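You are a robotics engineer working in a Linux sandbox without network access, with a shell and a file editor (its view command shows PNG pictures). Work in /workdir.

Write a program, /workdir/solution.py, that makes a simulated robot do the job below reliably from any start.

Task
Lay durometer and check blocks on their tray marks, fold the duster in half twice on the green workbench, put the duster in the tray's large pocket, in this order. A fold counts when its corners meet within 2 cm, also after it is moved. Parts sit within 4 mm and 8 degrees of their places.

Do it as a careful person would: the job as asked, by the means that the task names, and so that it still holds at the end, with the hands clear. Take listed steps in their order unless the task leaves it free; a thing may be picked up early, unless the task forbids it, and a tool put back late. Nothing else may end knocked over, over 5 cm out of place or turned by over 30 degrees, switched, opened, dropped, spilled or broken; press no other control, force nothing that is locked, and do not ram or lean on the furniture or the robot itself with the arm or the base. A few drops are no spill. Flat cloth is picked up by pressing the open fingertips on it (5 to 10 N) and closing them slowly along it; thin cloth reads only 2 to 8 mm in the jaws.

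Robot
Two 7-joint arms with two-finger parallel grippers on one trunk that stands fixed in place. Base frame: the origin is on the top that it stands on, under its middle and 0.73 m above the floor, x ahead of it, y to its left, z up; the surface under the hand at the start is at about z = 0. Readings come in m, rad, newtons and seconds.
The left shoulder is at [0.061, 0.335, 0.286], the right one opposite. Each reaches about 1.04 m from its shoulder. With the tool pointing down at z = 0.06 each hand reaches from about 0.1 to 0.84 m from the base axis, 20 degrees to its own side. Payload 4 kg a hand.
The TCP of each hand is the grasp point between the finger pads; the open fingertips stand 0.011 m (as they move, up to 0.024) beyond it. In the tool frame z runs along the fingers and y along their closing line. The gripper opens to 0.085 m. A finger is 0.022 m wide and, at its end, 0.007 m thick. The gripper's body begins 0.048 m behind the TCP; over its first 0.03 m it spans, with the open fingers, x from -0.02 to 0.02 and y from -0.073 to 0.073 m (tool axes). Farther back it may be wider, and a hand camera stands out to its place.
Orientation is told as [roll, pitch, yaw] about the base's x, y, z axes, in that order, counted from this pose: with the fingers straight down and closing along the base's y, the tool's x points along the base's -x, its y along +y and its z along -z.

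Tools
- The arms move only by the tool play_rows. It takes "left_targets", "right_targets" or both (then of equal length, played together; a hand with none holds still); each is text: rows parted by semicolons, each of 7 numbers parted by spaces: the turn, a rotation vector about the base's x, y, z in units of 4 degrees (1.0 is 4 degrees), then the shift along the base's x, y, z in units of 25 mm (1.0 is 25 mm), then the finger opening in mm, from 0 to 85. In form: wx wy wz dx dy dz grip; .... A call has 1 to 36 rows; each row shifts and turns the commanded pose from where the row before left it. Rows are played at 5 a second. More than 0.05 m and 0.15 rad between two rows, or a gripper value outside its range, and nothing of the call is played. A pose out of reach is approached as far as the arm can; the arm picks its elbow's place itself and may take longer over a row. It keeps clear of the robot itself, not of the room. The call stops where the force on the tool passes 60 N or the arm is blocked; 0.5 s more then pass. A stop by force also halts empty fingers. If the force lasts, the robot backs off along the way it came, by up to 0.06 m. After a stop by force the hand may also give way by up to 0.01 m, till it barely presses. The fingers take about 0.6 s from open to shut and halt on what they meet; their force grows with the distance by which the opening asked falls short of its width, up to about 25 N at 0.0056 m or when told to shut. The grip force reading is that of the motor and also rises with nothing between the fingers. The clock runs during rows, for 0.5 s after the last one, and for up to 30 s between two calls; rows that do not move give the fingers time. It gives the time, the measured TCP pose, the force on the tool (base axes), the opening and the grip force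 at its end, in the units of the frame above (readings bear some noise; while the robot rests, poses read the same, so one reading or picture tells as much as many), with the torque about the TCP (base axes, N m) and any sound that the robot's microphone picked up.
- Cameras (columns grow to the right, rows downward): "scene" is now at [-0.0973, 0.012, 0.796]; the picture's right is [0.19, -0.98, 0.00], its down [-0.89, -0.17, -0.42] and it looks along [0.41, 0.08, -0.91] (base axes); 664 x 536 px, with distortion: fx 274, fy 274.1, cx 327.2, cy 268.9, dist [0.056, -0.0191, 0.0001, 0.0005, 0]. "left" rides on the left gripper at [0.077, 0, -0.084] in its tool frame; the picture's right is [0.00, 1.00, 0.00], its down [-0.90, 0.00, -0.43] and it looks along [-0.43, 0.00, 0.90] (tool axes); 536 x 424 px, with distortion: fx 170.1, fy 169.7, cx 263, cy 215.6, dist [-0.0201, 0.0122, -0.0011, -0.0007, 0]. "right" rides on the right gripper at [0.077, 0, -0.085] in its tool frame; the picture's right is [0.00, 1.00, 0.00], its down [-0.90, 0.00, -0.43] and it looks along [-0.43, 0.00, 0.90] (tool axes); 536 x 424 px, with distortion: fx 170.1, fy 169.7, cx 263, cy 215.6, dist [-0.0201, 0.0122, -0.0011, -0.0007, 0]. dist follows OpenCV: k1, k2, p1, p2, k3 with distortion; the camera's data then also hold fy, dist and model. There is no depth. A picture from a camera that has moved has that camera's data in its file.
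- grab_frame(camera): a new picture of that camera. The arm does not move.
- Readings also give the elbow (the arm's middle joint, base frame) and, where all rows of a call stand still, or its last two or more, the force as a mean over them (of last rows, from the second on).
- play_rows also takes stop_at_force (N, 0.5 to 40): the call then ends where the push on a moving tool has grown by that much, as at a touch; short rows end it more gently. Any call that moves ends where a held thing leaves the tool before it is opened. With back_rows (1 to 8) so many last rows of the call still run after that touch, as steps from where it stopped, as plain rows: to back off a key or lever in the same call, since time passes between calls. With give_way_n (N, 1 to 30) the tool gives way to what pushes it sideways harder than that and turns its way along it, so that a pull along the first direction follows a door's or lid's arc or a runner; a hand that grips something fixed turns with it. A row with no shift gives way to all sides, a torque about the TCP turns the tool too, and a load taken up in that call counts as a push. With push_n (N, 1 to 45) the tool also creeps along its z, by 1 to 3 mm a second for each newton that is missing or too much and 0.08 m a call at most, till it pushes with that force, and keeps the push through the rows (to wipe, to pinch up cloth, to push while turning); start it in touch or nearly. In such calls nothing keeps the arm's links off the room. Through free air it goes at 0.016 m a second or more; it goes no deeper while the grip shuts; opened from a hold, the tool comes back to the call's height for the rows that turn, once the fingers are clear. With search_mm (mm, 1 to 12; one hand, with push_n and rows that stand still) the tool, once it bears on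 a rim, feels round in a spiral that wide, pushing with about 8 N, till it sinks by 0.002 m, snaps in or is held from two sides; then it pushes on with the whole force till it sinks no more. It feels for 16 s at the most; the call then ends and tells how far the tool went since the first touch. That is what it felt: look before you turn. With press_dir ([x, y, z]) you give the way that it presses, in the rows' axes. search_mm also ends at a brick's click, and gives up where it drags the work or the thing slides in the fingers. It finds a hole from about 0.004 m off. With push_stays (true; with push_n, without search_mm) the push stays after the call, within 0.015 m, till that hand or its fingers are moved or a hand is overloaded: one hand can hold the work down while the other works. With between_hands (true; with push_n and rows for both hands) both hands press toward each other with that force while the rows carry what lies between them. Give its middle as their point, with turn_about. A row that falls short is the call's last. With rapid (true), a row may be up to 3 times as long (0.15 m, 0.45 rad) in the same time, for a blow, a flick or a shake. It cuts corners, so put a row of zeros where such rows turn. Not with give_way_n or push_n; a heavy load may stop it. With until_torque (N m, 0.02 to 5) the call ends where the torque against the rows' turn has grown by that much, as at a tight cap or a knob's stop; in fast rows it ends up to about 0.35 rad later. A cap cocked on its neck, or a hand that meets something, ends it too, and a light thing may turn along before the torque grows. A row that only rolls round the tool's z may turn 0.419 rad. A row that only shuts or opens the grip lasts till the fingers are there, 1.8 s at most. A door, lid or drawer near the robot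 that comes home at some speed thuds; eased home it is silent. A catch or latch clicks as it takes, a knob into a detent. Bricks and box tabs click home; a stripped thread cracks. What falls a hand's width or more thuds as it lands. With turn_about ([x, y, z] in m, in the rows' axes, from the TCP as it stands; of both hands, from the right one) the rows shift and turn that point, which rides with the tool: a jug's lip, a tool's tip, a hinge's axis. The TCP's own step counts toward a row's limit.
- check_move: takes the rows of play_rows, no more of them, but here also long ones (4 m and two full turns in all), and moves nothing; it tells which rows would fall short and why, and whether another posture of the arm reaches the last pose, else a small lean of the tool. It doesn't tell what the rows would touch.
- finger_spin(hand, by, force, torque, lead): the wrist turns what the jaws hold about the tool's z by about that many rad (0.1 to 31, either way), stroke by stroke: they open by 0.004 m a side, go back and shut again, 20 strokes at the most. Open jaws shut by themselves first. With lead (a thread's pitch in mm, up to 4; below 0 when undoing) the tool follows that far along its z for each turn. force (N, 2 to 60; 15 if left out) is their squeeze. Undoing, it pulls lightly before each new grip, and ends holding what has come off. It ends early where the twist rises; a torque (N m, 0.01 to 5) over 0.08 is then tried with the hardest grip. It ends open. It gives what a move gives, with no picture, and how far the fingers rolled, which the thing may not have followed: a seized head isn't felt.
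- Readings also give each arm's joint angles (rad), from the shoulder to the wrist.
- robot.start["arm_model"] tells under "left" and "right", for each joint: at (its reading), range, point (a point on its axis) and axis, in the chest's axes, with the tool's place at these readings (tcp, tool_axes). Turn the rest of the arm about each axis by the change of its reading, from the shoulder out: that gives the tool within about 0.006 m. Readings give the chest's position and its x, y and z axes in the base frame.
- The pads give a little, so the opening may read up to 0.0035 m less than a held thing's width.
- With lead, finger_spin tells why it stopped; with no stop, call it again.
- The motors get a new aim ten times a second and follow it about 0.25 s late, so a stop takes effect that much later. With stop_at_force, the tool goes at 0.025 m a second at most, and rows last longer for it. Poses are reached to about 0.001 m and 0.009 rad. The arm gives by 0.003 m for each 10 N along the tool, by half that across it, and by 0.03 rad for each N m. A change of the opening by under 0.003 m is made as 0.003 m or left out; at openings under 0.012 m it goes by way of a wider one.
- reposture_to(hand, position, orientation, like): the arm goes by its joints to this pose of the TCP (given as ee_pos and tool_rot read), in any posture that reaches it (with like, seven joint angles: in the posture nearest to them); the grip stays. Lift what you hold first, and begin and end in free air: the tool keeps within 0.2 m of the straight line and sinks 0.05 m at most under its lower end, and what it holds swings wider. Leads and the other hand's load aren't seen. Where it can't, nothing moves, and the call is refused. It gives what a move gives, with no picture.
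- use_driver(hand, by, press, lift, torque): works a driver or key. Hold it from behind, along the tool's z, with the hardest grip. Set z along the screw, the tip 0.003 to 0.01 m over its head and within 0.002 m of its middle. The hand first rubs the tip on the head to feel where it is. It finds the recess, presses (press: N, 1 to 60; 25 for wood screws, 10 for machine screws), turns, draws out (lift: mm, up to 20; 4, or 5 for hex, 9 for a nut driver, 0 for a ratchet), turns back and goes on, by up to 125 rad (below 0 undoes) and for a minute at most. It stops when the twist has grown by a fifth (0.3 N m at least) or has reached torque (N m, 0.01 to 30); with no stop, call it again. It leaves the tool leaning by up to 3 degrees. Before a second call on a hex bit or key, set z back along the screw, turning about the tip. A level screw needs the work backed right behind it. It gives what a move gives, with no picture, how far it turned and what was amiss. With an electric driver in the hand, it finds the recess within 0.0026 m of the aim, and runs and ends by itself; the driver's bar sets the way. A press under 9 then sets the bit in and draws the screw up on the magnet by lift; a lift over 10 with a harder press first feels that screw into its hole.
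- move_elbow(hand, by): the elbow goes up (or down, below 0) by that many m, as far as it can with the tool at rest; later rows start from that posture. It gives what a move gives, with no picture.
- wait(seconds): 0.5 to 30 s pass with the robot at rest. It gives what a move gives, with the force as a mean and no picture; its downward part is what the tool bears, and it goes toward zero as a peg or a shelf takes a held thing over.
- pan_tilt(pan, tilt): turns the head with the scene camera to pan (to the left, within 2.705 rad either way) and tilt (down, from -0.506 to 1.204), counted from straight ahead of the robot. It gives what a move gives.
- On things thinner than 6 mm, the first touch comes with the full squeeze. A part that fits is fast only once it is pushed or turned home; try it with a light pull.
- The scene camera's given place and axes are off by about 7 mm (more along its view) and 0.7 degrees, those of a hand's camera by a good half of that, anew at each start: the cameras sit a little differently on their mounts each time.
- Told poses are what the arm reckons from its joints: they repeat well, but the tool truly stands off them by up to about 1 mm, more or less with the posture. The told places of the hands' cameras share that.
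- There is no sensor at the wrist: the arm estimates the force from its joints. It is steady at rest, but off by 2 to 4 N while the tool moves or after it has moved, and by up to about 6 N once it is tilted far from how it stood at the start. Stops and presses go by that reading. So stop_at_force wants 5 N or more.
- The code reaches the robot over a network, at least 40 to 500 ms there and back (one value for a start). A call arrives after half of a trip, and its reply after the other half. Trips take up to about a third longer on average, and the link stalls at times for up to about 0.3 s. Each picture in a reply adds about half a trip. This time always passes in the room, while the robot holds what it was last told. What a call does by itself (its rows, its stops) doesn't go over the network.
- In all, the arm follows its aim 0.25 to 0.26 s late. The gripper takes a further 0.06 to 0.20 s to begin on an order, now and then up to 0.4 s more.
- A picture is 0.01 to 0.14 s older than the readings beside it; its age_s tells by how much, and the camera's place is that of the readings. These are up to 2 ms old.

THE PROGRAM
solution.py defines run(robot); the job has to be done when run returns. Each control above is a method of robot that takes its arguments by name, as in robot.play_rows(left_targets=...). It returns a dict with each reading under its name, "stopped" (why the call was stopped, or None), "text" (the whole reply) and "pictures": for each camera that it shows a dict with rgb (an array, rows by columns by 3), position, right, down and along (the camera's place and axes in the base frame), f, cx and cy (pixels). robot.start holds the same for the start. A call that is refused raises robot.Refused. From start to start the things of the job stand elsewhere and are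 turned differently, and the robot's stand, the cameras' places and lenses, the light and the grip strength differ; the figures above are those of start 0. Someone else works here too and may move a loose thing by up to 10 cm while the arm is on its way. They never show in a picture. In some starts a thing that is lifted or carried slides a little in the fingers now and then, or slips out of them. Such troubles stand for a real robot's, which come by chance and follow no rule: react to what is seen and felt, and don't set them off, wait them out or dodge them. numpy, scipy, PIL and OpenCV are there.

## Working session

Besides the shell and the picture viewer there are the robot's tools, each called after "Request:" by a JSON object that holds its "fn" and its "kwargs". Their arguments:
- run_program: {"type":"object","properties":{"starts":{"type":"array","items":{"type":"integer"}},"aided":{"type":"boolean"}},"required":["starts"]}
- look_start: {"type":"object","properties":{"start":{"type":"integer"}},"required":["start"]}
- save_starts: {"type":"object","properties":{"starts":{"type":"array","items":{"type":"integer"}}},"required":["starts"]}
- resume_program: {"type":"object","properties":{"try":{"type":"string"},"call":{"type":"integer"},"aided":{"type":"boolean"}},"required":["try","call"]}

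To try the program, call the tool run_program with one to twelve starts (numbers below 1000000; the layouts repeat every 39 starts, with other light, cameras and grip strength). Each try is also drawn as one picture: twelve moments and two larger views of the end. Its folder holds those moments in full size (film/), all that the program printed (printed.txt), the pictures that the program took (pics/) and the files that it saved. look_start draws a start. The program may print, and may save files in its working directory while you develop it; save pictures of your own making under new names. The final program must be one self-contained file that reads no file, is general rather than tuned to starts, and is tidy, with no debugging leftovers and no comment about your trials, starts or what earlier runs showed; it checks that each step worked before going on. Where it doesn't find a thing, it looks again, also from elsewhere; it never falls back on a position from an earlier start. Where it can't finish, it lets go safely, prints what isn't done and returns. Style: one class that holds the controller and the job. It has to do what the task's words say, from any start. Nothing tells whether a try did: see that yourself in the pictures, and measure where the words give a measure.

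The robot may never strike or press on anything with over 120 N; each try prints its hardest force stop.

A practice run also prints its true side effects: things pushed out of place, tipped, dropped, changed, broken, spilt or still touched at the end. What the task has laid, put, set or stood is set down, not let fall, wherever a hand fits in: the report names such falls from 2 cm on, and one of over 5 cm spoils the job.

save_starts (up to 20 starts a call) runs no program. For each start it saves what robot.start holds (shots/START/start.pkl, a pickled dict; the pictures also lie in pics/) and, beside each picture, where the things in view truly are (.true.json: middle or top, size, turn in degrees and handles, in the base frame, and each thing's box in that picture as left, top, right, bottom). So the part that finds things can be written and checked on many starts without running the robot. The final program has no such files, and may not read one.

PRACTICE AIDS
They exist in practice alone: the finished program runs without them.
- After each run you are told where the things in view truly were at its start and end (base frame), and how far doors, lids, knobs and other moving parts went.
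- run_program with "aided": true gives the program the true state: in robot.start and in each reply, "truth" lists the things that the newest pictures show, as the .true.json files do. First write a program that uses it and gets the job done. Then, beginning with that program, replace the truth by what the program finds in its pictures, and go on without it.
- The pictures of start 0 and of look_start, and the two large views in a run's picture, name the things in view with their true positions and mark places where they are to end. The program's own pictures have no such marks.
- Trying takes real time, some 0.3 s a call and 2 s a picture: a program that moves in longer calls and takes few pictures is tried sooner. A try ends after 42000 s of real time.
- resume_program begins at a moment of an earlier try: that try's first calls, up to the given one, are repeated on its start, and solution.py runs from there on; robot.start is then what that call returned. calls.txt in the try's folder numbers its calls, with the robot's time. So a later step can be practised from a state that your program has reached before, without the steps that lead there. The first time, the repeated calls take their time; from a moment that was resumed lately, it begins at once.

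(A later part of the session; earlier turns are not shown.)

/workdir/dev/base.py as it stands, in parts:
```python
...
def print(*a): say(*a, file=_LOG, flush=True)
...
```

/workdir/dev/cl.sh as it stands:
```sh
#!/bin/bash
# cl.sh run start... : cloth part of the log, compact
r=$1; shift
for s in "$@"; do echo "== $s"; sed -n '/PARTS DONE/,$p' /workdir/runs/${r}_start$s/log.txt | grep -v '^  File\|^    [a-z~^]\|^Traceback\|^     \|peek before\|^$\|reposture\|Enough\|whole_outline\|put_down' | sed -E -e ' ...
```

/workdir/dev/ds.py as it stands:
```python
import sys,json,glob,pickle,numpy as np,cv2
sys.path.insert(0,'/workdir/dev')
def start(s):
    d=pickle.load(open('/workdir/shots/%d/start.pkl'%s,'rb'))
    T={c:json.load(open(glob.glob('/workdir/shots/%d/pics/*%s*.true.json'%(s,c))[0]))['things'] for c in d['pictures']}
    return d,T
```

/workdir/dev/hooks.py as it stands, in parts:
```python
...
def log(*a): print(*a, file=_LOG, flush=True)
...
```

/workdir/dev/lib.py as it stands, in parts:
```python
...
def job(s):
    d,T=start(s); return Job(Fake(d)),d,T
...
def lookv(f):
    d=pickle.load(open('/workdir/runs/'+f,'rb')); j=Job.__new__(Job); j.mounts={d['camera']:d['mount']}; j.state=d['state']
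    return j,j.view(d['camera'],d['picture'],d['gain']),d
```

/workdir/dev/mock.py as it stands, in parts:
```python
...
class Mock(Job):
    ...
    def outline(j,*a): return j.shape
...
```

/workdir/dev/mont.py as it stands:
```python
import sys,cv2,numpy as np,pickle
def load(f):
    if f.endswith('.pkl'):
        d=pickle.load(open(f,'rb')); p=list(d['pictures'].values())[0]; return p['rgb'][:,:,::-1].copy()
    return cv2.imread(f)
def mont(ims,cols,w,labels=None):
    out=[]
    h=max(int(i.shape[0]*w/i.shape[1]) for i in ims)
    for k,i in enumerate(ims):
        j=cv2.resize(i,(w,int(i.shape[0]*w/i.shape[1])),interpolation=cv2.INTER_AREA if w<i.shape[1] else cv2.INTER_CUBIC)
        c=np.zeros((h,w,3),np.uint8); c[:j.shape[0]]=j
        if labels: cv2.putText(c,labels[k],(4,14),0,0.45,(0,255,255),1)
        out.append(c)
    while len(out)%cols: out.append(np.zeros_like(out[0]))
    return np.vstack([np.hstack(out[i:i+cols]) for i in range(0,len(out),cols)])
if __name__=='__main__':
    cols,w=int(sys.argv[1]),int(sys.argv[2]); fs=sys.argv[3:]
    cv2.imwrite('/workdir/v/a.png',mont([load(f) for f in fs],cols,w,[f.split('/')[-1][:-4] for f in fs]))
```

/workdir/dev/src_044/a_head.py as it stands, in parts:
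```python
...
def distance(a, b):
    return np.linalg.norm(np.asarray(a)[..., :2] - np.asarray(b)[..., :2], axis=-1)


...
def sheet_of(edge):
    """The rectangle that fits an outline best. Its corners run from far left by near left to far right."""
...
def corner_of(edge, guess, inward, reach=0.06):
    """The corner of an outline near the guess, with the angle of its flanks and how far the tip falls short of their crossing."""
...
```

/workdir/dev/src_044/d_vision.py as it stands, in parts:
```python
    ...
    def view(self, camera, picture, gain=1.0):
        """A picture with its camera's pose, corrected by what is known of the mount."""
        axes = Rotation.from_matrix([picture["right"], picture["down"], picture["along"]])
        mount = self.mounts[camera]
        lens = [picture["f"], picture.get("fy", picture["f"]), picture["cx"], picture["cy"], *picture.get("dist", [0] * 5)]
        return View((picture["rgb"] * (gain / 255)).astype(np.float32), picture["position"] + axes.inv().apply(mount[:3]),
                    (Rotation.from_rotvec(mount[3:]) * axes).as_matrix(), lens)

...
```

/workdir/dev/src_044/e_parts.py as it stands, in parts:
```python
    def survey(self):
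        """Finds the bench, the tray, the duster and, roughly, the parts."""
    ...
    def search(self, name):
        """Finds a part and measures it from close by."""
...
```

```bash
cd /workdir; cat dev/lib.py; cat dev/lv.py dev/lz.py; ls runs | tail -30
```

```text
import sys,glob,json,os,pickle
import numpy as np,cv2
np.set_printoptions(precision=4,suppress=True,linewidth=200)
src=''.join(open(f).read() for f in sorted(glob.glob('/workdir/src/[a-y]_*.py')))
exec(compile(src,'sol','exec'),globals())
sys.path.insert(0,'/workdir/dev')
from ds import start
from mont import mont
class Fake:
    def __init__(s,d): s.start=d
def job(s):
    d,T=start(s); return Job(Fake(d)),d,T
def loadpic(f):
    p=json.load(open(f[:-4]+'.json')); p['rgb']=cv2.imread(f)[:,:,::-1]; return p
def bgr(x): return (np.clip(x,0,1)[:,:,::-1]*255).astype(np.uint8)
def lookv(f):
    d=pickle.load(open('/workdir/runs/'+f,'rb')); j=Job.__new__(Job); j.mounts={d['camera']:d['mount']}; j.state=d['state']
    return j,j.view(d['camera'],d['picture'],d['gain']),d
from lib import *
cols,w=int(sys.argv[1]),int(sys.argv[2]); ims=[];lab=[]
for f in sys.argv[3:]:
    j,v,d=lookv(f); im=d['picture']['rgb'][:,:,::-1].copy()
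    for du in [t for t in d.get('truth',[]) if t['name']=='duster']:
        for k,q in enumerate(project(v,np.array(du['own_corners']))): cv2.circle(im,tuple(np.round(q).astype(int)),3,(255,0,0),1)
    ims.append(im[:380,90:610] if im.shape[1]>600 else im[:350]); lab.append(f.replace('start','').replace('look_','')[:-4])
cv2.imwrite('/workdir/v/a.png',mont(ims,cols,w,lab))
# zoomed top views of the cloth: lz.py cols px RUN_start/NNN ...
from lib import *
cols,w=int(sys.argv[1]),int(sys.argv[2]); ims=[];lab=[]
for f in sys.argv[3:]:
    r,s,n=f.split('/')[:3]; j,v,d=lookv('%s_start%s/look_%03d.pkl'%(r,s,int(n)))
    du=[t for t in d.get('truth',[]) if t['name']=='duster']
    C=np.array(du[0]['own_corners']) if du else None
    P=plan_view(v,v.place[:2],.4,0.001,.004); m=opened(P,coloured(P,'orange'),.004); ps=patches(P,m,.002)
    pts=P.grid[ps[0]] if ps else v.place[None,:2]
    c=(pts.min(0)+pts.max(0))/2; half=max(.11,np.ptp(pts,axis=0).max()/2+.025)
    if len(f.split('/'))>3: c=C[int(f.split('/')[3]),:2]; half=.07
    step=2*half/w; P=plan_view(v,c,half,0.001,step); im=bgr(P.rgb**1.3*1.35)[::-1,::-1].copy()
    if du:
        for k,q in enumerate(C):
            q=along_ray(v,q[:2],q[2],0.001); u=((c+half-q)/step).round().astype(int); cv2.circle(im,(u[1],u[0]),3,(255,0,0),1); cv2.putText(im,'%d:%d'%(k,C[k,2]*1000),(u[1]+5,u[0]-4),0,.4,(255,0,0),1)
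    ims.append(im[:w,:w]); lab.append(f)
cv2.imwrite('/workdir/v/a.png',mont(ims,cols,w,lab))
043_start3
043_start4
043_start5
043_start6
043_start8
043_start9
044_start10
044_start11
044_start12
044_start13
044_start14
044_start2
044_start21
044_start3
044_start36
044_start5
044_start6
044_start8
045_start10
045_start11
045_start12
045_start13
045_start14
045_start2
045_start21
045_start3
045_start36
045_start5
045_start6
045_start8
```

```bash
cd /workdir; X='examine' W=200 dev/cl.sh 045 5 2 3 | cut -c1-200
```

```text
== 5
PARTS DONE HT 0.25 REL 0.014
53 sheet S((279 94) (202 182) a46 b(12 41 9 24) E0.31) view2 (393 83 4) (363 170 20) (298 221 3) (284 12 2) top 0.06 gaps  max 0
61 gather   r(274 -7 26) w4.7
70 trail C(344 -76 in-87 a0 b0) 
79 gather  l(354 -124 25) w2.1 r(361 -380 44) w2.5
87 tauten [0.4300] -> 0.3132 l(419 70 362) w2.1 r(420 -249 364) w2.9
96 drape C(480 -91 in-169 a0 b0) 
105 gather  l(250 61 43) w2.1 r(427 -96 26) w1.5
113 tauten [0.2560] -> 0.2496 l(419 98 374) w2.1 r(419 -158 372) w1.5
126 sheet S((358 -19) (299 327) a5 b(1 12 7 2) E0.90) view9 (493 154 4) (219 96 31) (256 -170 8) (520 -171 5) top 0.031 gaps  max 0
135 wipe [C(195 130 in-40 a90 b12) [0.358, -0.019]] 
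146 wipe [C(224 -195 in50 a90 b7) [0.358, -0.019]] 
151 sheet S((299 -6) (320 323) a5 b(1 1 11 5) E0.95) view11 (444 176 3) (117 138 3) (142 -170 1) (468 -154 5) top 0.012 gaps  max 0
151 spread_out [] -> S((299 -6) (320 323) a5 b(1 1 11 5) E0.95) 
157 lop l -0.0156 view12
157 lop r 0.0073 view13
162 gather  l(280 138 25) w2.1 r(307 -151 26) w2.5
162 lop l -0.0061 view14
162 lop r 0.0055 view15
176 sheet S((402 -45) (164 332) a-8 b(0 1 8 13) E0.49) view17 (508 108 4) (501 109 1) (448 -218 1) (444 -215 6) top 0.026 gaps 10(-7 1 -3) 32(-4 3 5) max 7
176 fold_once
183 lop l -0.0036 view18
183 lop r -0.0001 view19
189 gather  l(346 -40 20) w59.3 r(459 -52 26) w2.9
193 gather  l(346 -39 26) w2.5 r(459 -53 26) w2.9
193 lop l -0.0044 view20
193 lop r 0.0116 view21
  SHORT t 202.4 stopped in row 3 (right hand): the held thing left the tool; the commanded pose is now the measured one []
204 spread  l(344 -38 79) w57.6 r(458 -53 79) w58.0
205 lop l -0.0139 view22
205 lop r 0.0237 view23
210 gather  l(345 -48 21) w58.0 r(457 -66 26) w2.9
214 gather  l(346 -48 28) w2.5 r(457 -66 26) w2.9
214 lop l 0.0019 view24
214 lop r -0.0038 view25
222 spread  l(343 -44 74) w58.7 r(455 -68 74) w58.7
222 lop l 0.0041 view26
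222 lop r -0.0075 view27
228 gather  l(345 -46 20) w59.7 r(457 -63 26) w4.0
232 gather  l(345 -46 26) w3.6 r(457 -63 26) w4.0
232 lop l 0.0023 view28
232 lop r -0.0032 view29
244 sheet S((409 -6) (188 175) a-10 b(25 9 6 19) E0.28) view31 (504 -69 1) (472 -99 1) (457 -102 2) (467 -88 8) top 0.034 gaps 10(-32 -30 0) 20(-47 -33 1) 21(-15 -3 1) 30(-37 -19 7) 31(-5 11 7) 32(10 
244 fold_again
258 stow  
259 peek END view34 (422 335 12) (398 306 9) (385 308 12) (394 330 17) top 0.041  gaps 10(-24 -29 -3) 20(-37 -27 0) 21(-13 2 3) 30(-28 -5 5) 31(-4 24 8) 32(9 22 5) max 45 l(244 417 150) w30.4 r(329 -5
done 259.1 1803.170149564743
== 2
PARTS DONE HT 0.25 REL 0.025
52 sheet S((320 37) (199 171) a-19 b(6 37 21 53) E0.27) view2 
62 gather   r(238 13 25) w8.3
72 trail C(335 -64 in-85 a0 b0) 
84 gather  l(405 -118 26) w2.6 r(360 -379 44) w1.9
92 tauten [0.4300] -> 0.3180 l(419 72 363) w2.6 r(420 -252 364) w1.9
104 drape C(463 -1 in-169 a0 b0) 
114 gather  l(250 62 43) w2.6 r(412 -22 25) w1.9
122 tauten [0.2560] -> 0.2270 l(417 86 374) w2.6 r(419 -147 374) w1.9
136 sheet S((362 -37) (263 323) a-1 b(12 24 8 3) E0.76) view10 (255 -132 1) (257 91 14) (488 129 1) (491 -202 1) top 0.039 gaps  max 0
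147 wipe [C(498 121 in-136 a90 b12) [0.362, -0.037]] 
  SHORT t 156.3 None []
  SHORT t 157.9 stopped in row 2 (right hand): the held thing left the tool; the commanded pose is now the measured one []
158 wipe [C(235 128 in-46 a90 b24) [0.362, -0.037]] 
168 wipe [C(226 -195 in44 a90 b8) [0.362, -0.037]] 
178 sheet S((221 89) (190 257) a1 b(3 18 85 22) E0.39) view12 (242 -15 1) (148 180 6) (343 230 1) (327 38 7) top 0.046 gaps  max 0
188 gather   r(253 -42 26) w3.5
197 trail C(299 -10 in-81 a0 b0) 
207 gather  l(319 -61 25) w1.6 r(359 -379 44) w3.5
215 tauten [0.4300] -> 0.3756 l(419 100 363) w1.6 r(420 -281 365) w4.5
226 drape C(457 -119 in-171 a0 b0) 
236 gather  l(251 60 44) w1.6 r(401 -121 25) w1.9
244 tauten [0.2560] -> 0.2482 l(420 97 374) w1.6 r(421 -157 374) w1.9
262 sheet S((362 -30) (329 326) a-2 b(22 3 35 3) E0.97) view19 (523 -197 1) (506 113 21) (202 130 19) (237 -146 10) top 0.021 gaps  max 0
  SHORT t 272.0 None []
273 wipe [C(531 128 in-137 a90 b22) [0.362, -0.03]] 
282 wipe [C(193 -188 in43 a90 b35) [0.362, -0.03]] 
288 sheet S((322 -84) (287 297) a-3 b(7 64 0 6) E0.64) view21 (450 -248 1) (465 71 13) (253 44 25) (176 -212 27) top 0.044 gaps  max 0
288 best_side [E0.64] -> {l:C(464 74 in-131 a85 b4) r:C(449 -244 in134 a90 b18)} 
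299 gather  l(430 26 25) w1.9 r(417 -201 25) w1.9
306 tauten [0.2560] -> 0.2421 l(418 94 372) w1.9 r(420 -154 373) w1.9
320 sheet S((355 -38) (324 323) a-3 b(3 32 25 6) E0.95) view25 (207 -160 30) (228 95 22) (523 122 1) (505 -206 4) top 0.03 gaps  max 0
331 wipe [C(201 131 in-48 a90 b32) [0.355, -0.038]] 
343 wipe [C(186 -192 in42 a90 b25) [0.355, -0.038]] 
346 sheet S((348 -39) (324 326) a-2 b(2 12 2 8) E0.97) view26 (173 -192 1) (193 120 1) (520 119 1) (498 -204 4) top 0.01 gaps  max 0
346 spread_out [] -> S((348 -39) (324 326) a-2 b(2 12 2 8) E0.97) 
done 346.4 2198.4615647792816
== 3
PARTS DONE HT 0.5 REL 0.025
46 sheet S((338 -239) (149 196) a-39 b(29 27 12 41) E0.24) view2 (438 -240 14) (325 -144 1) (362 -191 50) (364 -315 1) top 0.061 gaps 21(37 -47 49) max 77
55 gather   r(392 -162 28) w6.0
64 trail C(404 -169 in-100 a0 b0) 
73 sheet S((368 -330) (129 260) a-16 b(40 21 18 31) E0.29) view6 (370 -251 23) (283 -432 1) (397 -160 10) (386 -185 2) top 0.04 gaps 30(16 66 -21) 32(-11 -25 -8) max 71
83 gather   r(407 -262 26) w2.7
93 trail C(347 -172 in-87 a0 b0) 
99 sheet S((352 -308) (145 222) a33 b(2 61 8 29) E0.26) view9 (323 -424 16) (368 -216 1) (353 -335 12) (335 -167 14) top 0.047 gaps 31(-33 49 13) max 60
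108 gather   r(384 -255 27) w3.2
118 trail C(308 -199 in-77 a0 b0) 
128 sheet S((378 -327) (171 247) a-4 b(82 3 26 40) E0.29) view13 (350 -297 1) (334 -401 12) (299 -196 1) (347 -349 12) top 0.049 gaps 30(-3 -52 11) 31(13 52 0) max 53
139 sheet S((377 -326) (169 245) a-4 b(81 3 26 39) E0.28) view16 (350 -297 1) (334 -401 12) (299 -196 1) (347 -349 12) top 0.049 gaps 30(-3 -52 11) 31(13 52 0) max 53
148 gather   r(317 -222 26) w8.5
158 trail C(443 -106 in-105 a0 b0) 
169 gather  l(417 -155 26) w4.0 r(360 -420 44) w2.0
177 tauten [0.4300] -> 0.3562 l(419 -18 363) w4.0 r(420 -380 364) w2.0
188 drape C(446 -197 in-170 a0 b0) 
198 gather  l(251 -48 44) w4.0 r(392 -197 26) w2.0
205 tauten [0.2560] -> 0.2307 l(419 -65 374) w3.5 r(418 -302 372) w2.0
221 sheet S((350 -192) (281 324) a9 b(4 36 34 5) E0.78) view23 (276 -46 9) (241 -292 34) (506 -334 7) (461 -9 1) top 0.041 gaps  max 0
232 wipe [C(187 -52 in-36 a90 b36) [0.35, -0.192]] 
244 wipe [C(235 -373 in54 a90 b34) [0.35, -0.192]] 
256 sheet S((337 -190) (273 321) a6 b(1 4 4 11) E0.82) view24 (198 -41 1) (220 -313 31) (476 -335 6) (453 -12 1) top 0.031 gaps  max 0
256 best_side [E0.82] -> {l:C(453 -14 in-127 a91 b1) r:C(477 -335 in140 a90 b11)} 
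267 gather  l(421 -57 26) w2.5 r(436 -298 25) w2.0
287 sheet S((373 -200) (323 320) a-6 b(2 20 27 6) E0.94) view28 (551 -48 2) (511 -373 9) (222 -310 30) (238 -48 19) top 0.03 gaps  max 0
299 wipe [C(228 -25 in-51 a90 b20) [0.373, -0.2]] 
311 wipe [C(197 -343 in39 a90 b27) [0.373, -0.2]] 
317 sheet S((359 -199) (318 322) a-6 b(3 3 3 10) E0.94) view29 (541 -49 2) (493 -369 7) (173 -343 1) (217 -29 11) top 0.011 gaps  max 0
317 spread_out [] -> S((359 -199) (318 322) a-6 b(3 3 3 10) E0.94) 
324 lop l -0.0009 view30
324 lop r 0.0152 view31
332 gather  l(373 -56 26) w2.0 r(338 -343 26) w3.2
332 lop l -0.0123 view32
332 lop r 0.0043 view33
done 340.1 2053.89888715744
```

```bash
cd /workdir/dev; cat t_size.py t_br.py t_pocket.py; cd ..; grep -n "SETBACK" runs/042_start36/log.txt | head -8; grep -n "SETBACK" runs/042_start11/log.txt | head; sed -n '/^1[0-9][0-9] /p' runs/042_start11/log.txt | sed -n 20,60p | cut -c1-220
```

```text
from lib import *
import re
out={}
_ls=least_squares
def ls(*a,**k):
    global LAST; LAST=_ls(*a,**k); return LAST
least_squares=ls
for s in (2,3,5,6,8,10,11,12,13,14,21):
    for l in open('/workdir/runs/042_start%d/log.txt'%s):
        m=re.match(r'\d+ (part|mark) \[view(\d+) (yellow|red|blue) \[(.*?), (.*?)\] ?([\d.]*)\] -> P',l)
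        if not m: continue
        j,v,d=lookv('042_start%d/look_%03d.pkl'%(s,int(m[2]))); near=np.array([float(m[4]),float(m[5])])
        base=float(m[6] or .011); kind=m[1]+('_seated' if m[1]=='part' and base>.01 else '')
        p=j.square(v,m[3],near,base,.02 if m[1]=='part' else 0,.12); out.setdefault((kind,m[3]),[]).append((LAST.x[3],np.median(np.abs(LAST.fun)),v.place[2]))
for k,v in sorted(out.items()): v=np.array(v)*1000; print(k,len(v),'excess',np.percentile(v[:,0],[0,50,100]).round(2),'misfit',np.percentile(v[:,1],[50,100]).round(2),'camz',v[:,2].mean().round())
from lib import *
R=[]
for s in range(39):
    j,d,T=job(s); j.survey()
    for cam in ('left','scene'):
        v=j.view(cam,d['pictures'][cam],j.gains[cam]); P=plan_view(v,(.3,0),(.3,.6),.01,.003)
        r,g,b=np.moveaxis(P.rgb,-1,0); br=b/(r+1e-3)
        c=P.seen&(outside(P.grid,j.heap)<-.02)&(g<.78*r)&(r>.3)
        w=P.seen&(outside(P.grid,rectangle(j.in_tray(POCKET),POCKET_HALF-.025,j.tray.angle))<0)&(r>.25)&(g<.9*r)
        if c.sum()>100 and w.sum()>100: R.append((cam=='left',np.median(br[c]),np.percentile(br[w],10),np.median(br[w])))
R=np.array(R)
for k in (1,0):
    X=R[R[:,0]==k][:,1:]; print(k,len(X),'cloth',np.percentile(X[:,0],[0,10,50,90,100]),'wood10',np.percentile(X[:,1],[0,10,50,90,100]),'wood50',np.percentile(X[:,2],[0,50,100]),'diff',np.percentile(X[:,1]-X[:,0],[0,50,100]))
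from lib import *
ims=[]
for f,c in (('045_start5/look_034.pkl',(.317,.395)),('045_start6/look_036.pkl',(.317,.195)),('045_start21/look_011.pkl',(.3,.2)),('042_start11/look_035.pkl',(.317,.3))):
    j,v,d=lookv(f); P=plan_view(v,c,.2,.012,.001)
    r,g,b=np.moveaxis(cv2.blur(P.rgb,(5,5)),-1,0)
    gr=g/(r+1e-3); br=b/(r+1e-3)
    f2=lambda x,lo,hi: cv2.applyColorMap((np.clip((x-lo)/(hi-lo),0,1)*255).astype(np.uint8),cv2.COLORMAP_JET)[::-1,::-1].copy()
    ims+= [bgr(P.rgb)[::-1,::-1].copy(), f2(gr,.4,.8), f2(br,0,.4)]
cv2.imwrite('/workdir/v/a.png',mont(ims,6,250,['rgb','g/r .4-.8','b/r 0-.4']*4))
127:665 pick [yellow P(465.2 114.5 a90.0 z8) 1] SETBACK the fingers met something
137:716 lay [yellow] SETBACK the yellow is not on its mark
43:170 lower [H(l b 0.00 0.0) [0.466, 0.491] 0.0110 1.5739] SETBACK it is not in the fingers
105:562 lay [blue] SETBACK the blue is not on its mark
180 part [view38 blue [0.482, 0.576] 0.0000] -> None 
182 part [view40 blue [0.508, 0.517] 0.0080] -> None 
191 part [view43 blue [0.509, 0.518] 0.0080] -> None 
199 part [view45 blue [0.481, 0.543] 0.0000] -> None 
```

```bash
cd /workdir/dev; sed -i 's/^least_squares=ls/import lib; lib.least_squares=ls/' t_size.py; sed -i 's/^    j,d,T=job(s); j.survey()/    j,d,T=job(s)\n    try: j.survey()\n    except Exception: continue\n    if j.heap is None: continue/' t_br.py; python3 t_size.py; python3 t_br.py; sed -n 40,75p ../runs/042_start11/log.txt | cut -c1-160; echo; grep -n "part \|pick\|lower" ../runs/042_start36/log.txt | sed -n 8,60p | cut -c1-170
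```

```text
('mark', 'blue') 11 excess [-0.38  0.23  0.74] misfit [0.21 0.29] camz 159.0
('mark', 'red') 13 excess [0.3  0.83 1.19] misfit [0.21 0.35] camz 158.0
('mark', 'yellow') 11 excess [0.15 0.92 1.67] misfit [0.2 0.3] camz 158.0
('part', 'blue') 30 excess [-1.43 -0.88 -0.59] misfit [0.13 0.33] camz 164.0
('part', 'red') 32 excess [-1.33 -0.81 -0.53] misfit [0.13 0.21] camz 168.0
('part', 'yellow') 34 excess [-0.7  -0.05  0.58] misfit [0.15 0.36] camz 167.0
('part_seated', 'blue') 10 excess [-0.01  0.32  0.88] misfit [0.11 0.21] camz 180.0
('part_seated', 'red') 11 excess [0.09 0.36 0.87] misfit [0.11 0.19] camz 180.0
('part_seated', 'yellow') 11 excess [-0.03  0.29  1.15] misfit [0.03 0.2 ] camz 180.0
1 37 cloth [0.2057 0.2173 0.2453 0.2651 0.2786] wood10 [0.389  0.4087 0.4321 0.46   0.4849] wood50 [0.4337 0.4763 0.5296] diff [0.1374 0.1934 0.2666]
0 37 cloth [0.2032 0.2105 0.2229 0.2432 0.247 ] wood10 [0.4736 0.5023 0.5285 0.5442 0.5654] wood50 [0.5084 0.5526 0.5852] diff [0.257  0.3023 0.3433]
168 mark [view34 blue [0.468, 0.492]] -> P(466.4 490.8 a90.2 z11) held rel [-0.5 -0.1] z -0.0228 yaw 0.1 tilt 0
  SHORT t 170.1 stopped in row 1 (left hand): the held thing left the tool; the commanded pose is now the measured one []
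    left miss [-0.    -0.001  0.017 -0.001  0.003 -0.004] aim [ 0.466  0.491  0.058  1.574 -0.    -0.   ] [-0.817, 0.724, -0.67, 1.847, 0.625, 0.789, 1.384]
170 lower [H(l b 0.00 0.0) [0.466, 0.491] 0.0110 1.5739] SETBACK it is not in the fingers
173 part [view36 blue [0.509, 0.518] 0.0080] -> None 
reposture right [-0.387, -0.122, 0.178, 2.203, 0.021, 1.059, -0.323] [0.028, -0.152, 0.538, 2.211, 0.084, 1.065, -0.412] 1.9000000000000057
180 part [view38 blue [0.482, 0.576] 0.0000] -> None 
182 part [view40 blue [0.508, 0.517] 0.0080] -> None 
191 part [view43 blue [0.509, 0.518] 0.0080] -> None 
199 part [view45 blue [0.481, 0.543] 0.0000] -> None 
212 part [view50 blue [0.472, 0.591] 0.0000] -> None 
214 part [view53 blue [0.509, 0.518] 0.0080] -> None 
reposture right [0.131, -0.126, 0.585, 2.19, 0.082, 1.058, -1.096] [0.042, -0.115, 0.508, 2.189, 0.066, 1.056, -1.075] 1.0999999999999943
220 part [view56 blue [0.509, 0.518] 0.0080] -> None 
229 part [view59 blue [0.509, 0.518] 0.0080] -> None 
237 part [view61 blue [0.481, 0.544] 0.0000] -> None 
248 part [view66 blue [0.471, 0.591] 0.0000] -> None 
250 part [view69 blue [0.509, 0.518] 0.0080] -> None 
reposture right [-0.093, -0.106, 0.389, 2.189, 0.045, 1.052, -1.054] [0.005, -0.112, 0.48, 2.19, 0.058, 1.052, -1.068] 0.9000000000000057
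258 part [view72 blue [0.509, 0.518] 0.0080] -> None 
267 part [view75 blue [0.51, 0.518] 0.0080] -> None 
275 part [view77 blue [0.481, 0.543] 0.0000] -> None 
286 part [view82 blue [0.471, 0.591] 0.0000] -> None 
289 part [view85 blue [0.51, 0.519] 0.0080] -> None 
reposture right [-0.08, -0.112, 0.401, 2.192, 0.049, 1.047, -1.052] [0.003, -0.119, 0.476, 2.196, 0.061, 1.047, -1.07] 1.8000000000000114
299 part [view88 blue [0.509, 0.518] 0.0080] -> None 
308 part [view91 blue [0.508, 0.518] 0.0080] -> None 
316 part [view93 blue [0.481, 0.543] 0.0000] -> None 
327 part [view98 blue [0.471, 0.592] 0.0000] -> None 
329 part [view101 blue [0.509, 0.517] 0.0080] -> None 
reposture right [-0.077, -0.11, 0.4, 2.189, 0.052, 1.052, -1.063] [0.007, -0.115, 0.475, 2.19, 0.063, 1.054, -1.075] 0.8999999999999773
337 part [view104 blue [0.508, 0.518] 0.0080] -> None 
346 part [view107 blue [0.509, 0.518] 0.0080] -> None 
354 part [view109 blue [0.482, 0.543] 0.0000] -> None 
365 part [view114 blue [0.471, 0.593] 0.0000] -> None 
368 part [view117 blue [0.509, 0.518] 0.0080] -> None 

12:51 pick [durometer P(466.2 -521.6 a-14.2 z0) 0] -> [H(r d 0.00 -3.1) False] w 0.0259
13:58 lower [H(r d 0.00 -3.1) [0.4, -0.12] 0.0000 3.4568] -> -0.0001 
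14:67 part [view15 durometer [0.4, -0.12] 0.0000] -> P(402.2 -118.4 a21.1 z0) err [-0.8  0.6] yaw 3.1 z 0.012 tilt 0
15:74 pick [durometer P(400.0 -120.0 a18.1 z0) 0] -> [H(l d 0.00 0.0) True] w 0.0259
17:81 lower [H(l d 0.00 0.0) [0.467, 0.04] 0.0110 1.5612] -> 0.0110 
18:84 part [view17 durometer [0.467, 0.04] 0.0110] -> P(466.5 38.8 a88.9 z11) err [-0.5 -0.2] yaw -0.1 z 0.023 tilt 0
22:94 part [view20 yellow [0.176, -0.476] 0.0000] -> P(192.4 -480.8 a-151.5 z0) err [ 7.4 -4.8] yaw -0.5 z 0.01 tilt 0
23:100 part [view21 yellow [0.192, -0.481] 0.0000] -> P(177.3 -475.4 a-152.5 z0) err [-7.7  0.6] yaw -1.5 z 0.01 tilt 0
24:101 part [view22 yellow [0.177, -0.475] 0.0000] -> P(178.0 -475.4 a-152.1 z0) err [-7.   0.6] yaw -1.1 z 0.01 tilt 0
25:108 pick [yellow P(192.4 -480.8 a-151.5 z0) 0] -> [H(r y -0.26 1.6) False] w 0.0288
28:115 part [view24 yellow [0.505, -0.249] 0.0000] -> None 
30:124 part [view26 yellow [0.502, -0.26] 0.0000] -> None 
33:128 part [view27 yellow [-0.128, -0.498] 0.0000] -> None 
34:133 part [view29 yellow [0.505, -0.249] 0.0000] -> None 
36:144 part [view33 yellow [0.253, -0.034] 0.0000] -> None 
37:154 part [view36 yellow [0.267, 0.085] 0.0080] -> None 
38:162 part [view39 yellow [0.474, -0.035] 0.0000] -> None 
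39:163 part [view40 yellow [0.424, -0.034] 0.0000] -> None 
40:168 part [view43 yellow [0.506, -0.249] 0.0000] -> None 
42:176 part [view45 yellow [0.504, -0.255] 0.0000] -> None 
43:180 part [view46 yellow [0.231, -0.034] 0.0000] -> None 
44:188 part [view48 yellow [0.505, -0.249] 0.0000] -> None 
46:201 part [view52 yellow [0.24, -0.034] 0.0000] -> None 
47:211 part [view55 yellow [0.268, 0.084] 0.0080] -> None 
48:218 part [view58 yellow [0.441, -0.036] 0.0000] -> None 
49:223 part [view61 yellow [0.505, -0.249] 0.0000] -> None 
51:230 part [view63 yellow [0.507, -0.251] 0.0000] -> None 
52:234 part [view64 yellow [0.346, -0.034] 0.0000] -> None 
53:242 part [view66 yellow [0.506, -0.249] 0.0000] -> None 
55:252 part [view70 yellow [0.247, -0.034] 0.0000] -> None 
56:263 part [view73 yellow [0.269, 0.085] 0.0080] -> None 
57:272 part [view76 yellow [0.468, -0.035] 0.0000] -> None 
58:274 part [view77 yellow [0.422, -0.035] 0.0000] -> None 
59:278 part [view80 yellow [0.505, -0.249] 0.0000] -> None 
61:287 part [view82 yellow [0.504, -0.254] 0.0000] -> None 
62:295 part [view85 yellow [0.5, -0.262] 0.0000] -> None 
63:298 part [view86 yellow [0.364, 0.071] 0.0080] -> None 
65:311 part [view89 yellow [0.281, -0.037] 0.0000] -> None 
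66:320 part [view92 yellow [0.376, -0.033] 0.0000] -> None 
67:323 part [view93 yellow [0.265, 0.091] 0.0080] -> None 
68:334 part [view96 yellow [0.26, -0.032] 0.0000] -> None 
69:338 part [view99 yellow [0.506, -0.249] 0.0000] -> None 
71:347 part [view101 yellow [0.504, -0.254] 0.0000] -> None 
72:351 part [view102 yellow [0.231, -0.033] 0.0000] -> None 
73:357 part [view104 yellow [0.506, -0.249] 0.0000] -> None 
75:369 part [view108 yellow [0.256, -0.034] 0.0000] -> None 
76:379 part [view111 yellow [0.268, 0.086] 0.0080] -> None 
77:386 part [view114 yellow [0.452, -0.035] 0.0000] -> None 
78:388 part [view115 yellow [0.232, 0.111] 0.0080] -> None 
79:393 part [view118 yellow [0.505, -0.249] 0.0000] -> None 
81:401 part [view120 yellow [0.504, -0.255] 0.0000] -> None 
82:406 part [view121 yellow [0.217, -0.035] 0.0000] -> None 
83:413 part [view123 yellow [0.505, -0.249] 0.0000] -> None 
```

```bash
cd /workdir/dev; python3 lv.py 3 500 042_start36/look_024.pkl 042_start36/look_026.pkl 042_start36/look_029.pkl 042_start11/look_036.pkl 042_start11/look_040.pkl 042_start11/look_035.pkl; python3 - <<'E'
import pickle
for f in ('042_start36/look_024.pkl','042_start11/look_036.pkl'):
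    d=pickle.load(open('/workdir/runs/'+f,'rb'))
    for t in d['truth']: print(f,{k:t[k] for k in t if k in('name','centre','yaw','tilt','size')})
E
```

```text
042_start36/look_024.pkl {'name': 'dial durometer', 'centre': [0.467, 0.039, 0.023], 'size': [0.103, 0.05, 0.024], 'yaw': 89.0, 'tilt': 0}
042_start36/look_024.pkl {'name': 'check block', 'centre': [0.508, -0.26, 0.015], 'size': [0.03, 0.03, 0.02], 'yaw': 46.0, 'tilt': 90}
042_start36/look_024.pkl {'name': 'check block', 'centre': [0.47, -0.423, 0.01], 'size': [0.03, 0.03, 0.02], 'yaw': -166.0, 'tilt': 0}
042_start36/look_024.pkl {'name': 'check block', 'centre': [0.394, -0.47, 0.01], 'size': [0.03, 0.03, 0.02], 'yaw': -53.0, 'tilt': 0}
042_start36/look_024.pkl {'name': 'duster', 'centre': [0.351, -0.303, 0.02]}
042_start36/look_024.pkl {'name': 'green workbench', 'size': [1.105, 0.68], 'yaw': 90.0}
042_start36/look_024.pkl {'name': "tray's large pocket", 'size': [0.234, 0.208], 'yaw': 90.0}
042_start36/look_024.pkl {'name': 'wooden kit tray', 'centre': [0.36, 0.095, 0.015], 'size': [0.25, 0.31, 0.03], 'yaw': 90.0, 'tilt': 0}
042_start11/look_036.pkl {'name': 'dial durometer', 'centre': [0.467, 0.34, 0.023], 'size': [0.103, 0.05, 0.024], 'yaw': 90.0, 'tilt': 0}
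042_start11/look_036.pkl {'name': 'check block', 'centre': [0.468, 0.415, 0.021], 'size': [0.03, 0.03, 0.02], 'yaw': 90.0, 'tilt': 0}
042_start11/look_036.pkl {'name': 'check block', 'centre': [0.468, 0.453, 0.021], 'size': [0.03, 0.03, 0.02], 'yaw': 90.0, 'tilt': 0}
042_start11/look_036.pkl {'name': 'check block', 'centre': [0.466, 0.495, 0.026], 'size': [0.03, 0.03, 0.02], 'yaw': -13.0, 'tilt': 90}
042_start11/look_036.pkl {'name': 'duster', 'centre': [0.305, 0.073, 0.02]}
042_start11/look_036.pkl {'name': 'green workbench', 'size': [1.105, 0.68], 'yaw': 90.0}
042_start11/look_036.pkl {'name': "tray's large pocket", 'size': [0.234, 0.208], 'yaw': 90.0}
042_start11/look_036.pkl {'name': 'wooden kit tray', 'centre': [0.36, 0.395, 0.015], 'size': [0.25, 0.31, 0.03], 'yaw': 90.0, 'tilt': 0}
```

View /workdir/v/a.png

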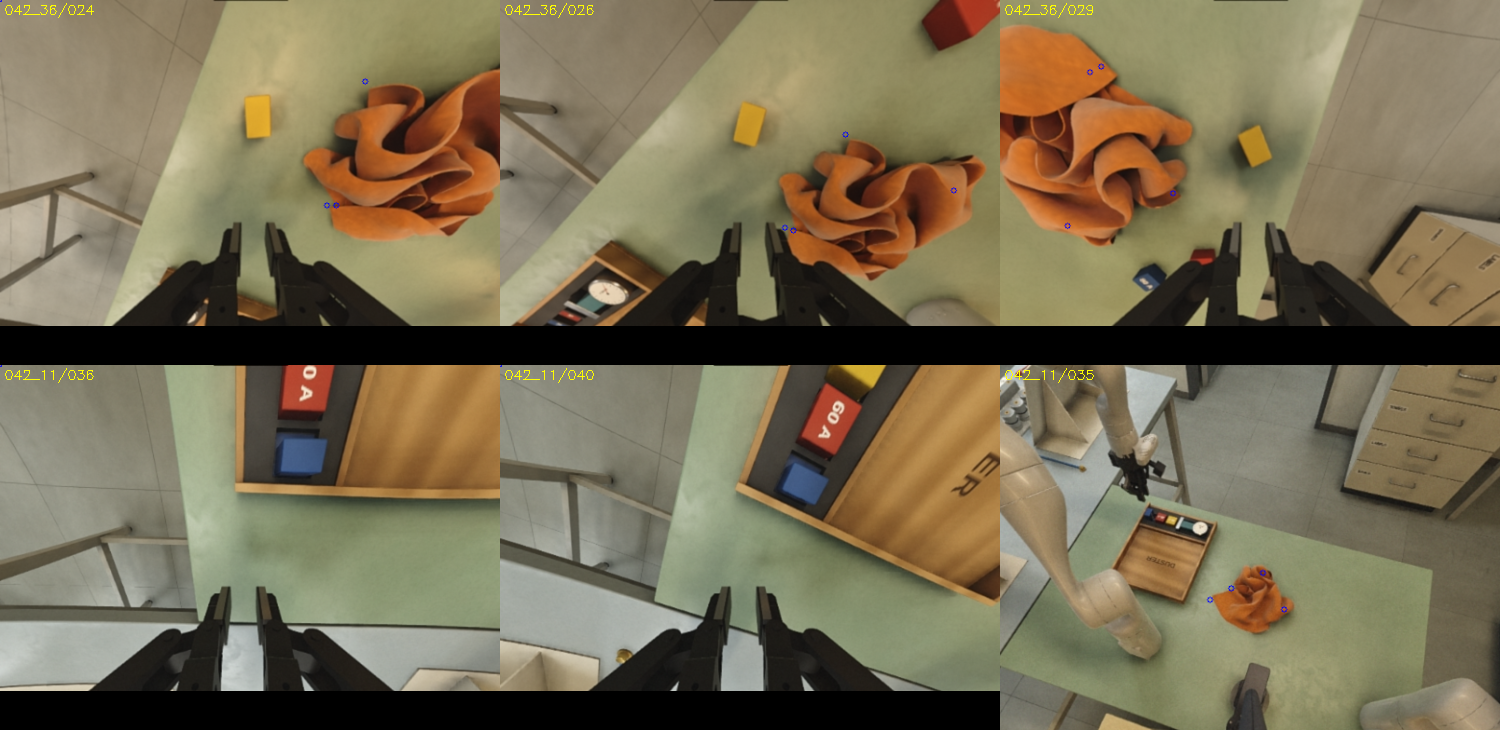

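```bash
cd /workdir/dev; cat > t_corner.py <<'E'
from lib import *
import re
def full(run,s,n):
    j0,d0,T=job(s); j0.survey()
    j,v,d=lookv('%s_start%d/look_%03d.pkl'%(run,s,n)); j0.mounts.update(j.mounts); return j0,v,d
if __name__=='__main__':
  for run in ('044','045'):
    for f in sorted(glob.glob('/workdir/runs/%s_start*/log.txt'%run)):
        s=int(re.search(r'start(\d+)',f)[1])
        for l in open(f):
            m=re.match(r'(\d+) sheet .*S\(\((-?\d+) (-?\d+)\).* E([\d.]+)\) view(\d+) \(',l)
            if not m or float(m[4])<.86: continue
            try: j,v,d=full(run,s,int(m[5]))
            except Exception as e: continue
            sh=sheet_of(j.outline(v,np.array([float(m[2]),float(m[3])])/1000,.32,.0015))
            C=np.array([t for t in d['truth'] if t['name']=='duster'][0]['own_corners']); out=[]
            for c in sh.corners:
                q=C[distance(C,c.tip).argmin()]; lc=corner_of(sh.edge,c.tip,c.inward)
                out.append('g%2d l%2d a%3d in%3d z%2d'%(1000*c.blunt,1000*lc.blunt if lc else -1,math.degrees(lc.angle) if lc else 0,1000*(q[:2]-c.tip)@c.inward,1000*q[2]))
            print(run,'%2d/%2s'%(s,m[5]),(2000*sh.half).round().astype(int),' | '.join(out))
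E
python3 t_corner.py
```

```text
045 11/31 [325 324] g17 l 3 a102 in 12 z 2 | g 1 l 3 a 86 in -3 z15 | g17 l 3 a109 in 27 z19 | g 3 l 1 a 87 in -1 z15
045 12/14 [327 309] g 0 l 0 a 91 in -2 z 1 | g32 l 4 a130 in 58 z19 | g 2 l 3 a 83 in  4 z 1 | g11 l11 a 90 in 14 z21
045 12/23 [318 330] g 9 l 5 a 95 in  6 z 1 | g17 l22 a 80 in 40 z35 | g47 l18 a124 in 83 z 9 | g 7 l11 a120 in  1 z 3
045 12/25 [314 319] g 8 l11 a 88 in  3 z 1 | g 1 l 2 a 84 in  1 z 9 | g 9 l24 a 62 in -5 z 1 | g 8 l12 a 70 in 44 z25
045 13/31 [327 324] g15 l14 a 87 in 26 z14 | g12 l11 a 93 in 15 z15 | g36 l 2 a138 in 63 z10 | g 1 l 3 a 86 in -5 z 4
045 14/10 [324 324] g10 l 1 a 91 in  5 z 1 | g28 l 8 a114 in 42 z25 | g38 l 5 a137 in 60 z12 | g 2 l 3 a 96 in -3 z 1
045 14/12 [317 321] g 1 l 5 a 84 in -7 z 1 | g20 l10 a 82 in 11 z 1 | g 7 l 7 a 73 in -1 z25 | g 8 l 2 a 96 in  4 z 1
045 14/17 [318 322] g 0 l 4 a 88 in  0 z 3 | g36 l 4 a126 in 51 z22 | g 1 l 5 a 84 in  0 z18 | g 0 l 1 a 88 in  0 z 9
045 14/18 [323 327] g 4 l 4 a 88 in  2 z 3 | g 3 l 8 a 90 in  0 z 1 | g 3 l 4 a 90 in  9 z19 | g 3 l 1 a 85 in -4 z 9
045  2/19 [329 326] g22 l10 a 99 in 28 z21 | g 2 l 2 a 90 in  5 z19 | g34 l 1 a135 in 61 z10 | g 2 l 4 a 89 in  0 z 1
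045  2/25 [324 323] g 3 l 3 a 93 in -2 z 1 | g32 l 2 a132 in 45 z22 | g24 l17 a100 in 36 z30 | g 5 l 2 a 94 in  3 z 4
045  2/26 [324 326] g 2 l 3 a 93 in -3 z 1 | g12 l16 a 84 in  7 z 1 | g 1 l 5 a 90 in -2 z 1 | g 9 l 3 a 94 in  7 z 4
045  3/28 [323 320] g 1 l 1 a 87 in -6 z 2 | g19 l20 a 89 in 23 z19 | g27 l15 a 99 in 40 z30 | g 6 l 1 a 96 in  6 z 9
045  3/29 [318 321] g 6 l 0 a 88 in-10 z 2 | g 2 l 3 a 85 in  3 z11 | g 4 l 7 a 82 in -8 z 1 | g10 l 2 a 99 in 10 z 7
045 36/12 [327 322] g 8 l 2 a 93 in -7 z 1 | g33 l 6 a120 in 57 z18 | g20 l13 a 98 in 42 z16 | g 1 l 0 a 90 in -4 z 1
045 36/13 [322 324] g 3 l 2 a 93 in-11 z 1 | g 6 l 4 a 84 in -2 z 6 | g 3 l 4 a 83 in 14 z21 | g 2 l 2 a 87 in -1 z 1
045  5/ 9 [298 327] g 1 l 2 a 91 in  1 z 4 | g12 l14 a 88 in 40 z31 | g 6 l 4 a 94 in 40 z 8 | g 0 l 1 a 93 in  0 z 5
045  5/11 [320 323] g 0 l 2 a 90 in -5 z 3 | g 0 l 5 a 81 in -4 z 3 | g11 l 5 a 94 in  1 z 1 | g 4 l 1 a 90 in  2 z 5
045  6/15 [327 329] g 4 l 4 a 90 in  1 z 1 | g 8 l 0 a 96 in  7 z 8 | g57 l24 a127 in103 z20 | g 1 l 2 a 88 in  0 z 1
045  6/16 [313 327] g 3 l 5 a 88 in  1 z 1 | g33 l 2 a 99 in 21 z 1 | g 1 l 7 a 88 in-11 z 2 | g 3 l 2 a 87 in  1 z 1
045  6/17 [325 329] g 5 l 4 a 90 in  3 z 1 | g 1 l 8 a 81 in -3 z 1 | g 8 l 7 a 93 in  3 z 2 | g 1 l 3 a 87 in -4 z 1
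045  8/ 9 [328 330] g 0 l 1 a 89 in  0 z 1 | g43 l 1 a129 in 79 z 1 | g35 l 3 a120 in 61 z18 | g 5 l 5 a 98 in 15 z23
045  8/10 [322 324] g 4 l 2 a 88 in -4 z 1 | g15 l 5 a 88 in 12 z12 | g 2 l 9 a 85 in-13 z 1 | g10 l 5 a 99 in 17 z23
045  8/15 [282 333] g 3 l 4 a 90 in  2 z 1 | g 0 l 2 a 86 in 29 z 2 | g 0 l 2 a 93 in 22 z10 | g 0 l 1 a 87 in  0 z 6
045  8/19 [308 328] g 3 l 4 a 92 in  4 z 1 | g23 l 3 a120 in 57 z 2 | g36 l 4 a122 in 81 z 5 | g20 l 5 a107 in 18 z 1
045  8/20 [317 327] g13 l 5 a 93 in 10 z 1 | g 1 l13 a 78 in  7 z20 | g 2 l10 a 68 in  2 z12 | g 0 l 5 a 85 in -3 z 1
045  8/21 [319 330] g 2 l 8 a 82 in -1 z 1 | g 2 l13 a 78 in 10 z19 | g 1 l11 a 69 in -2 z12 | g 5 l 4 a 92 in  4 z 1
```

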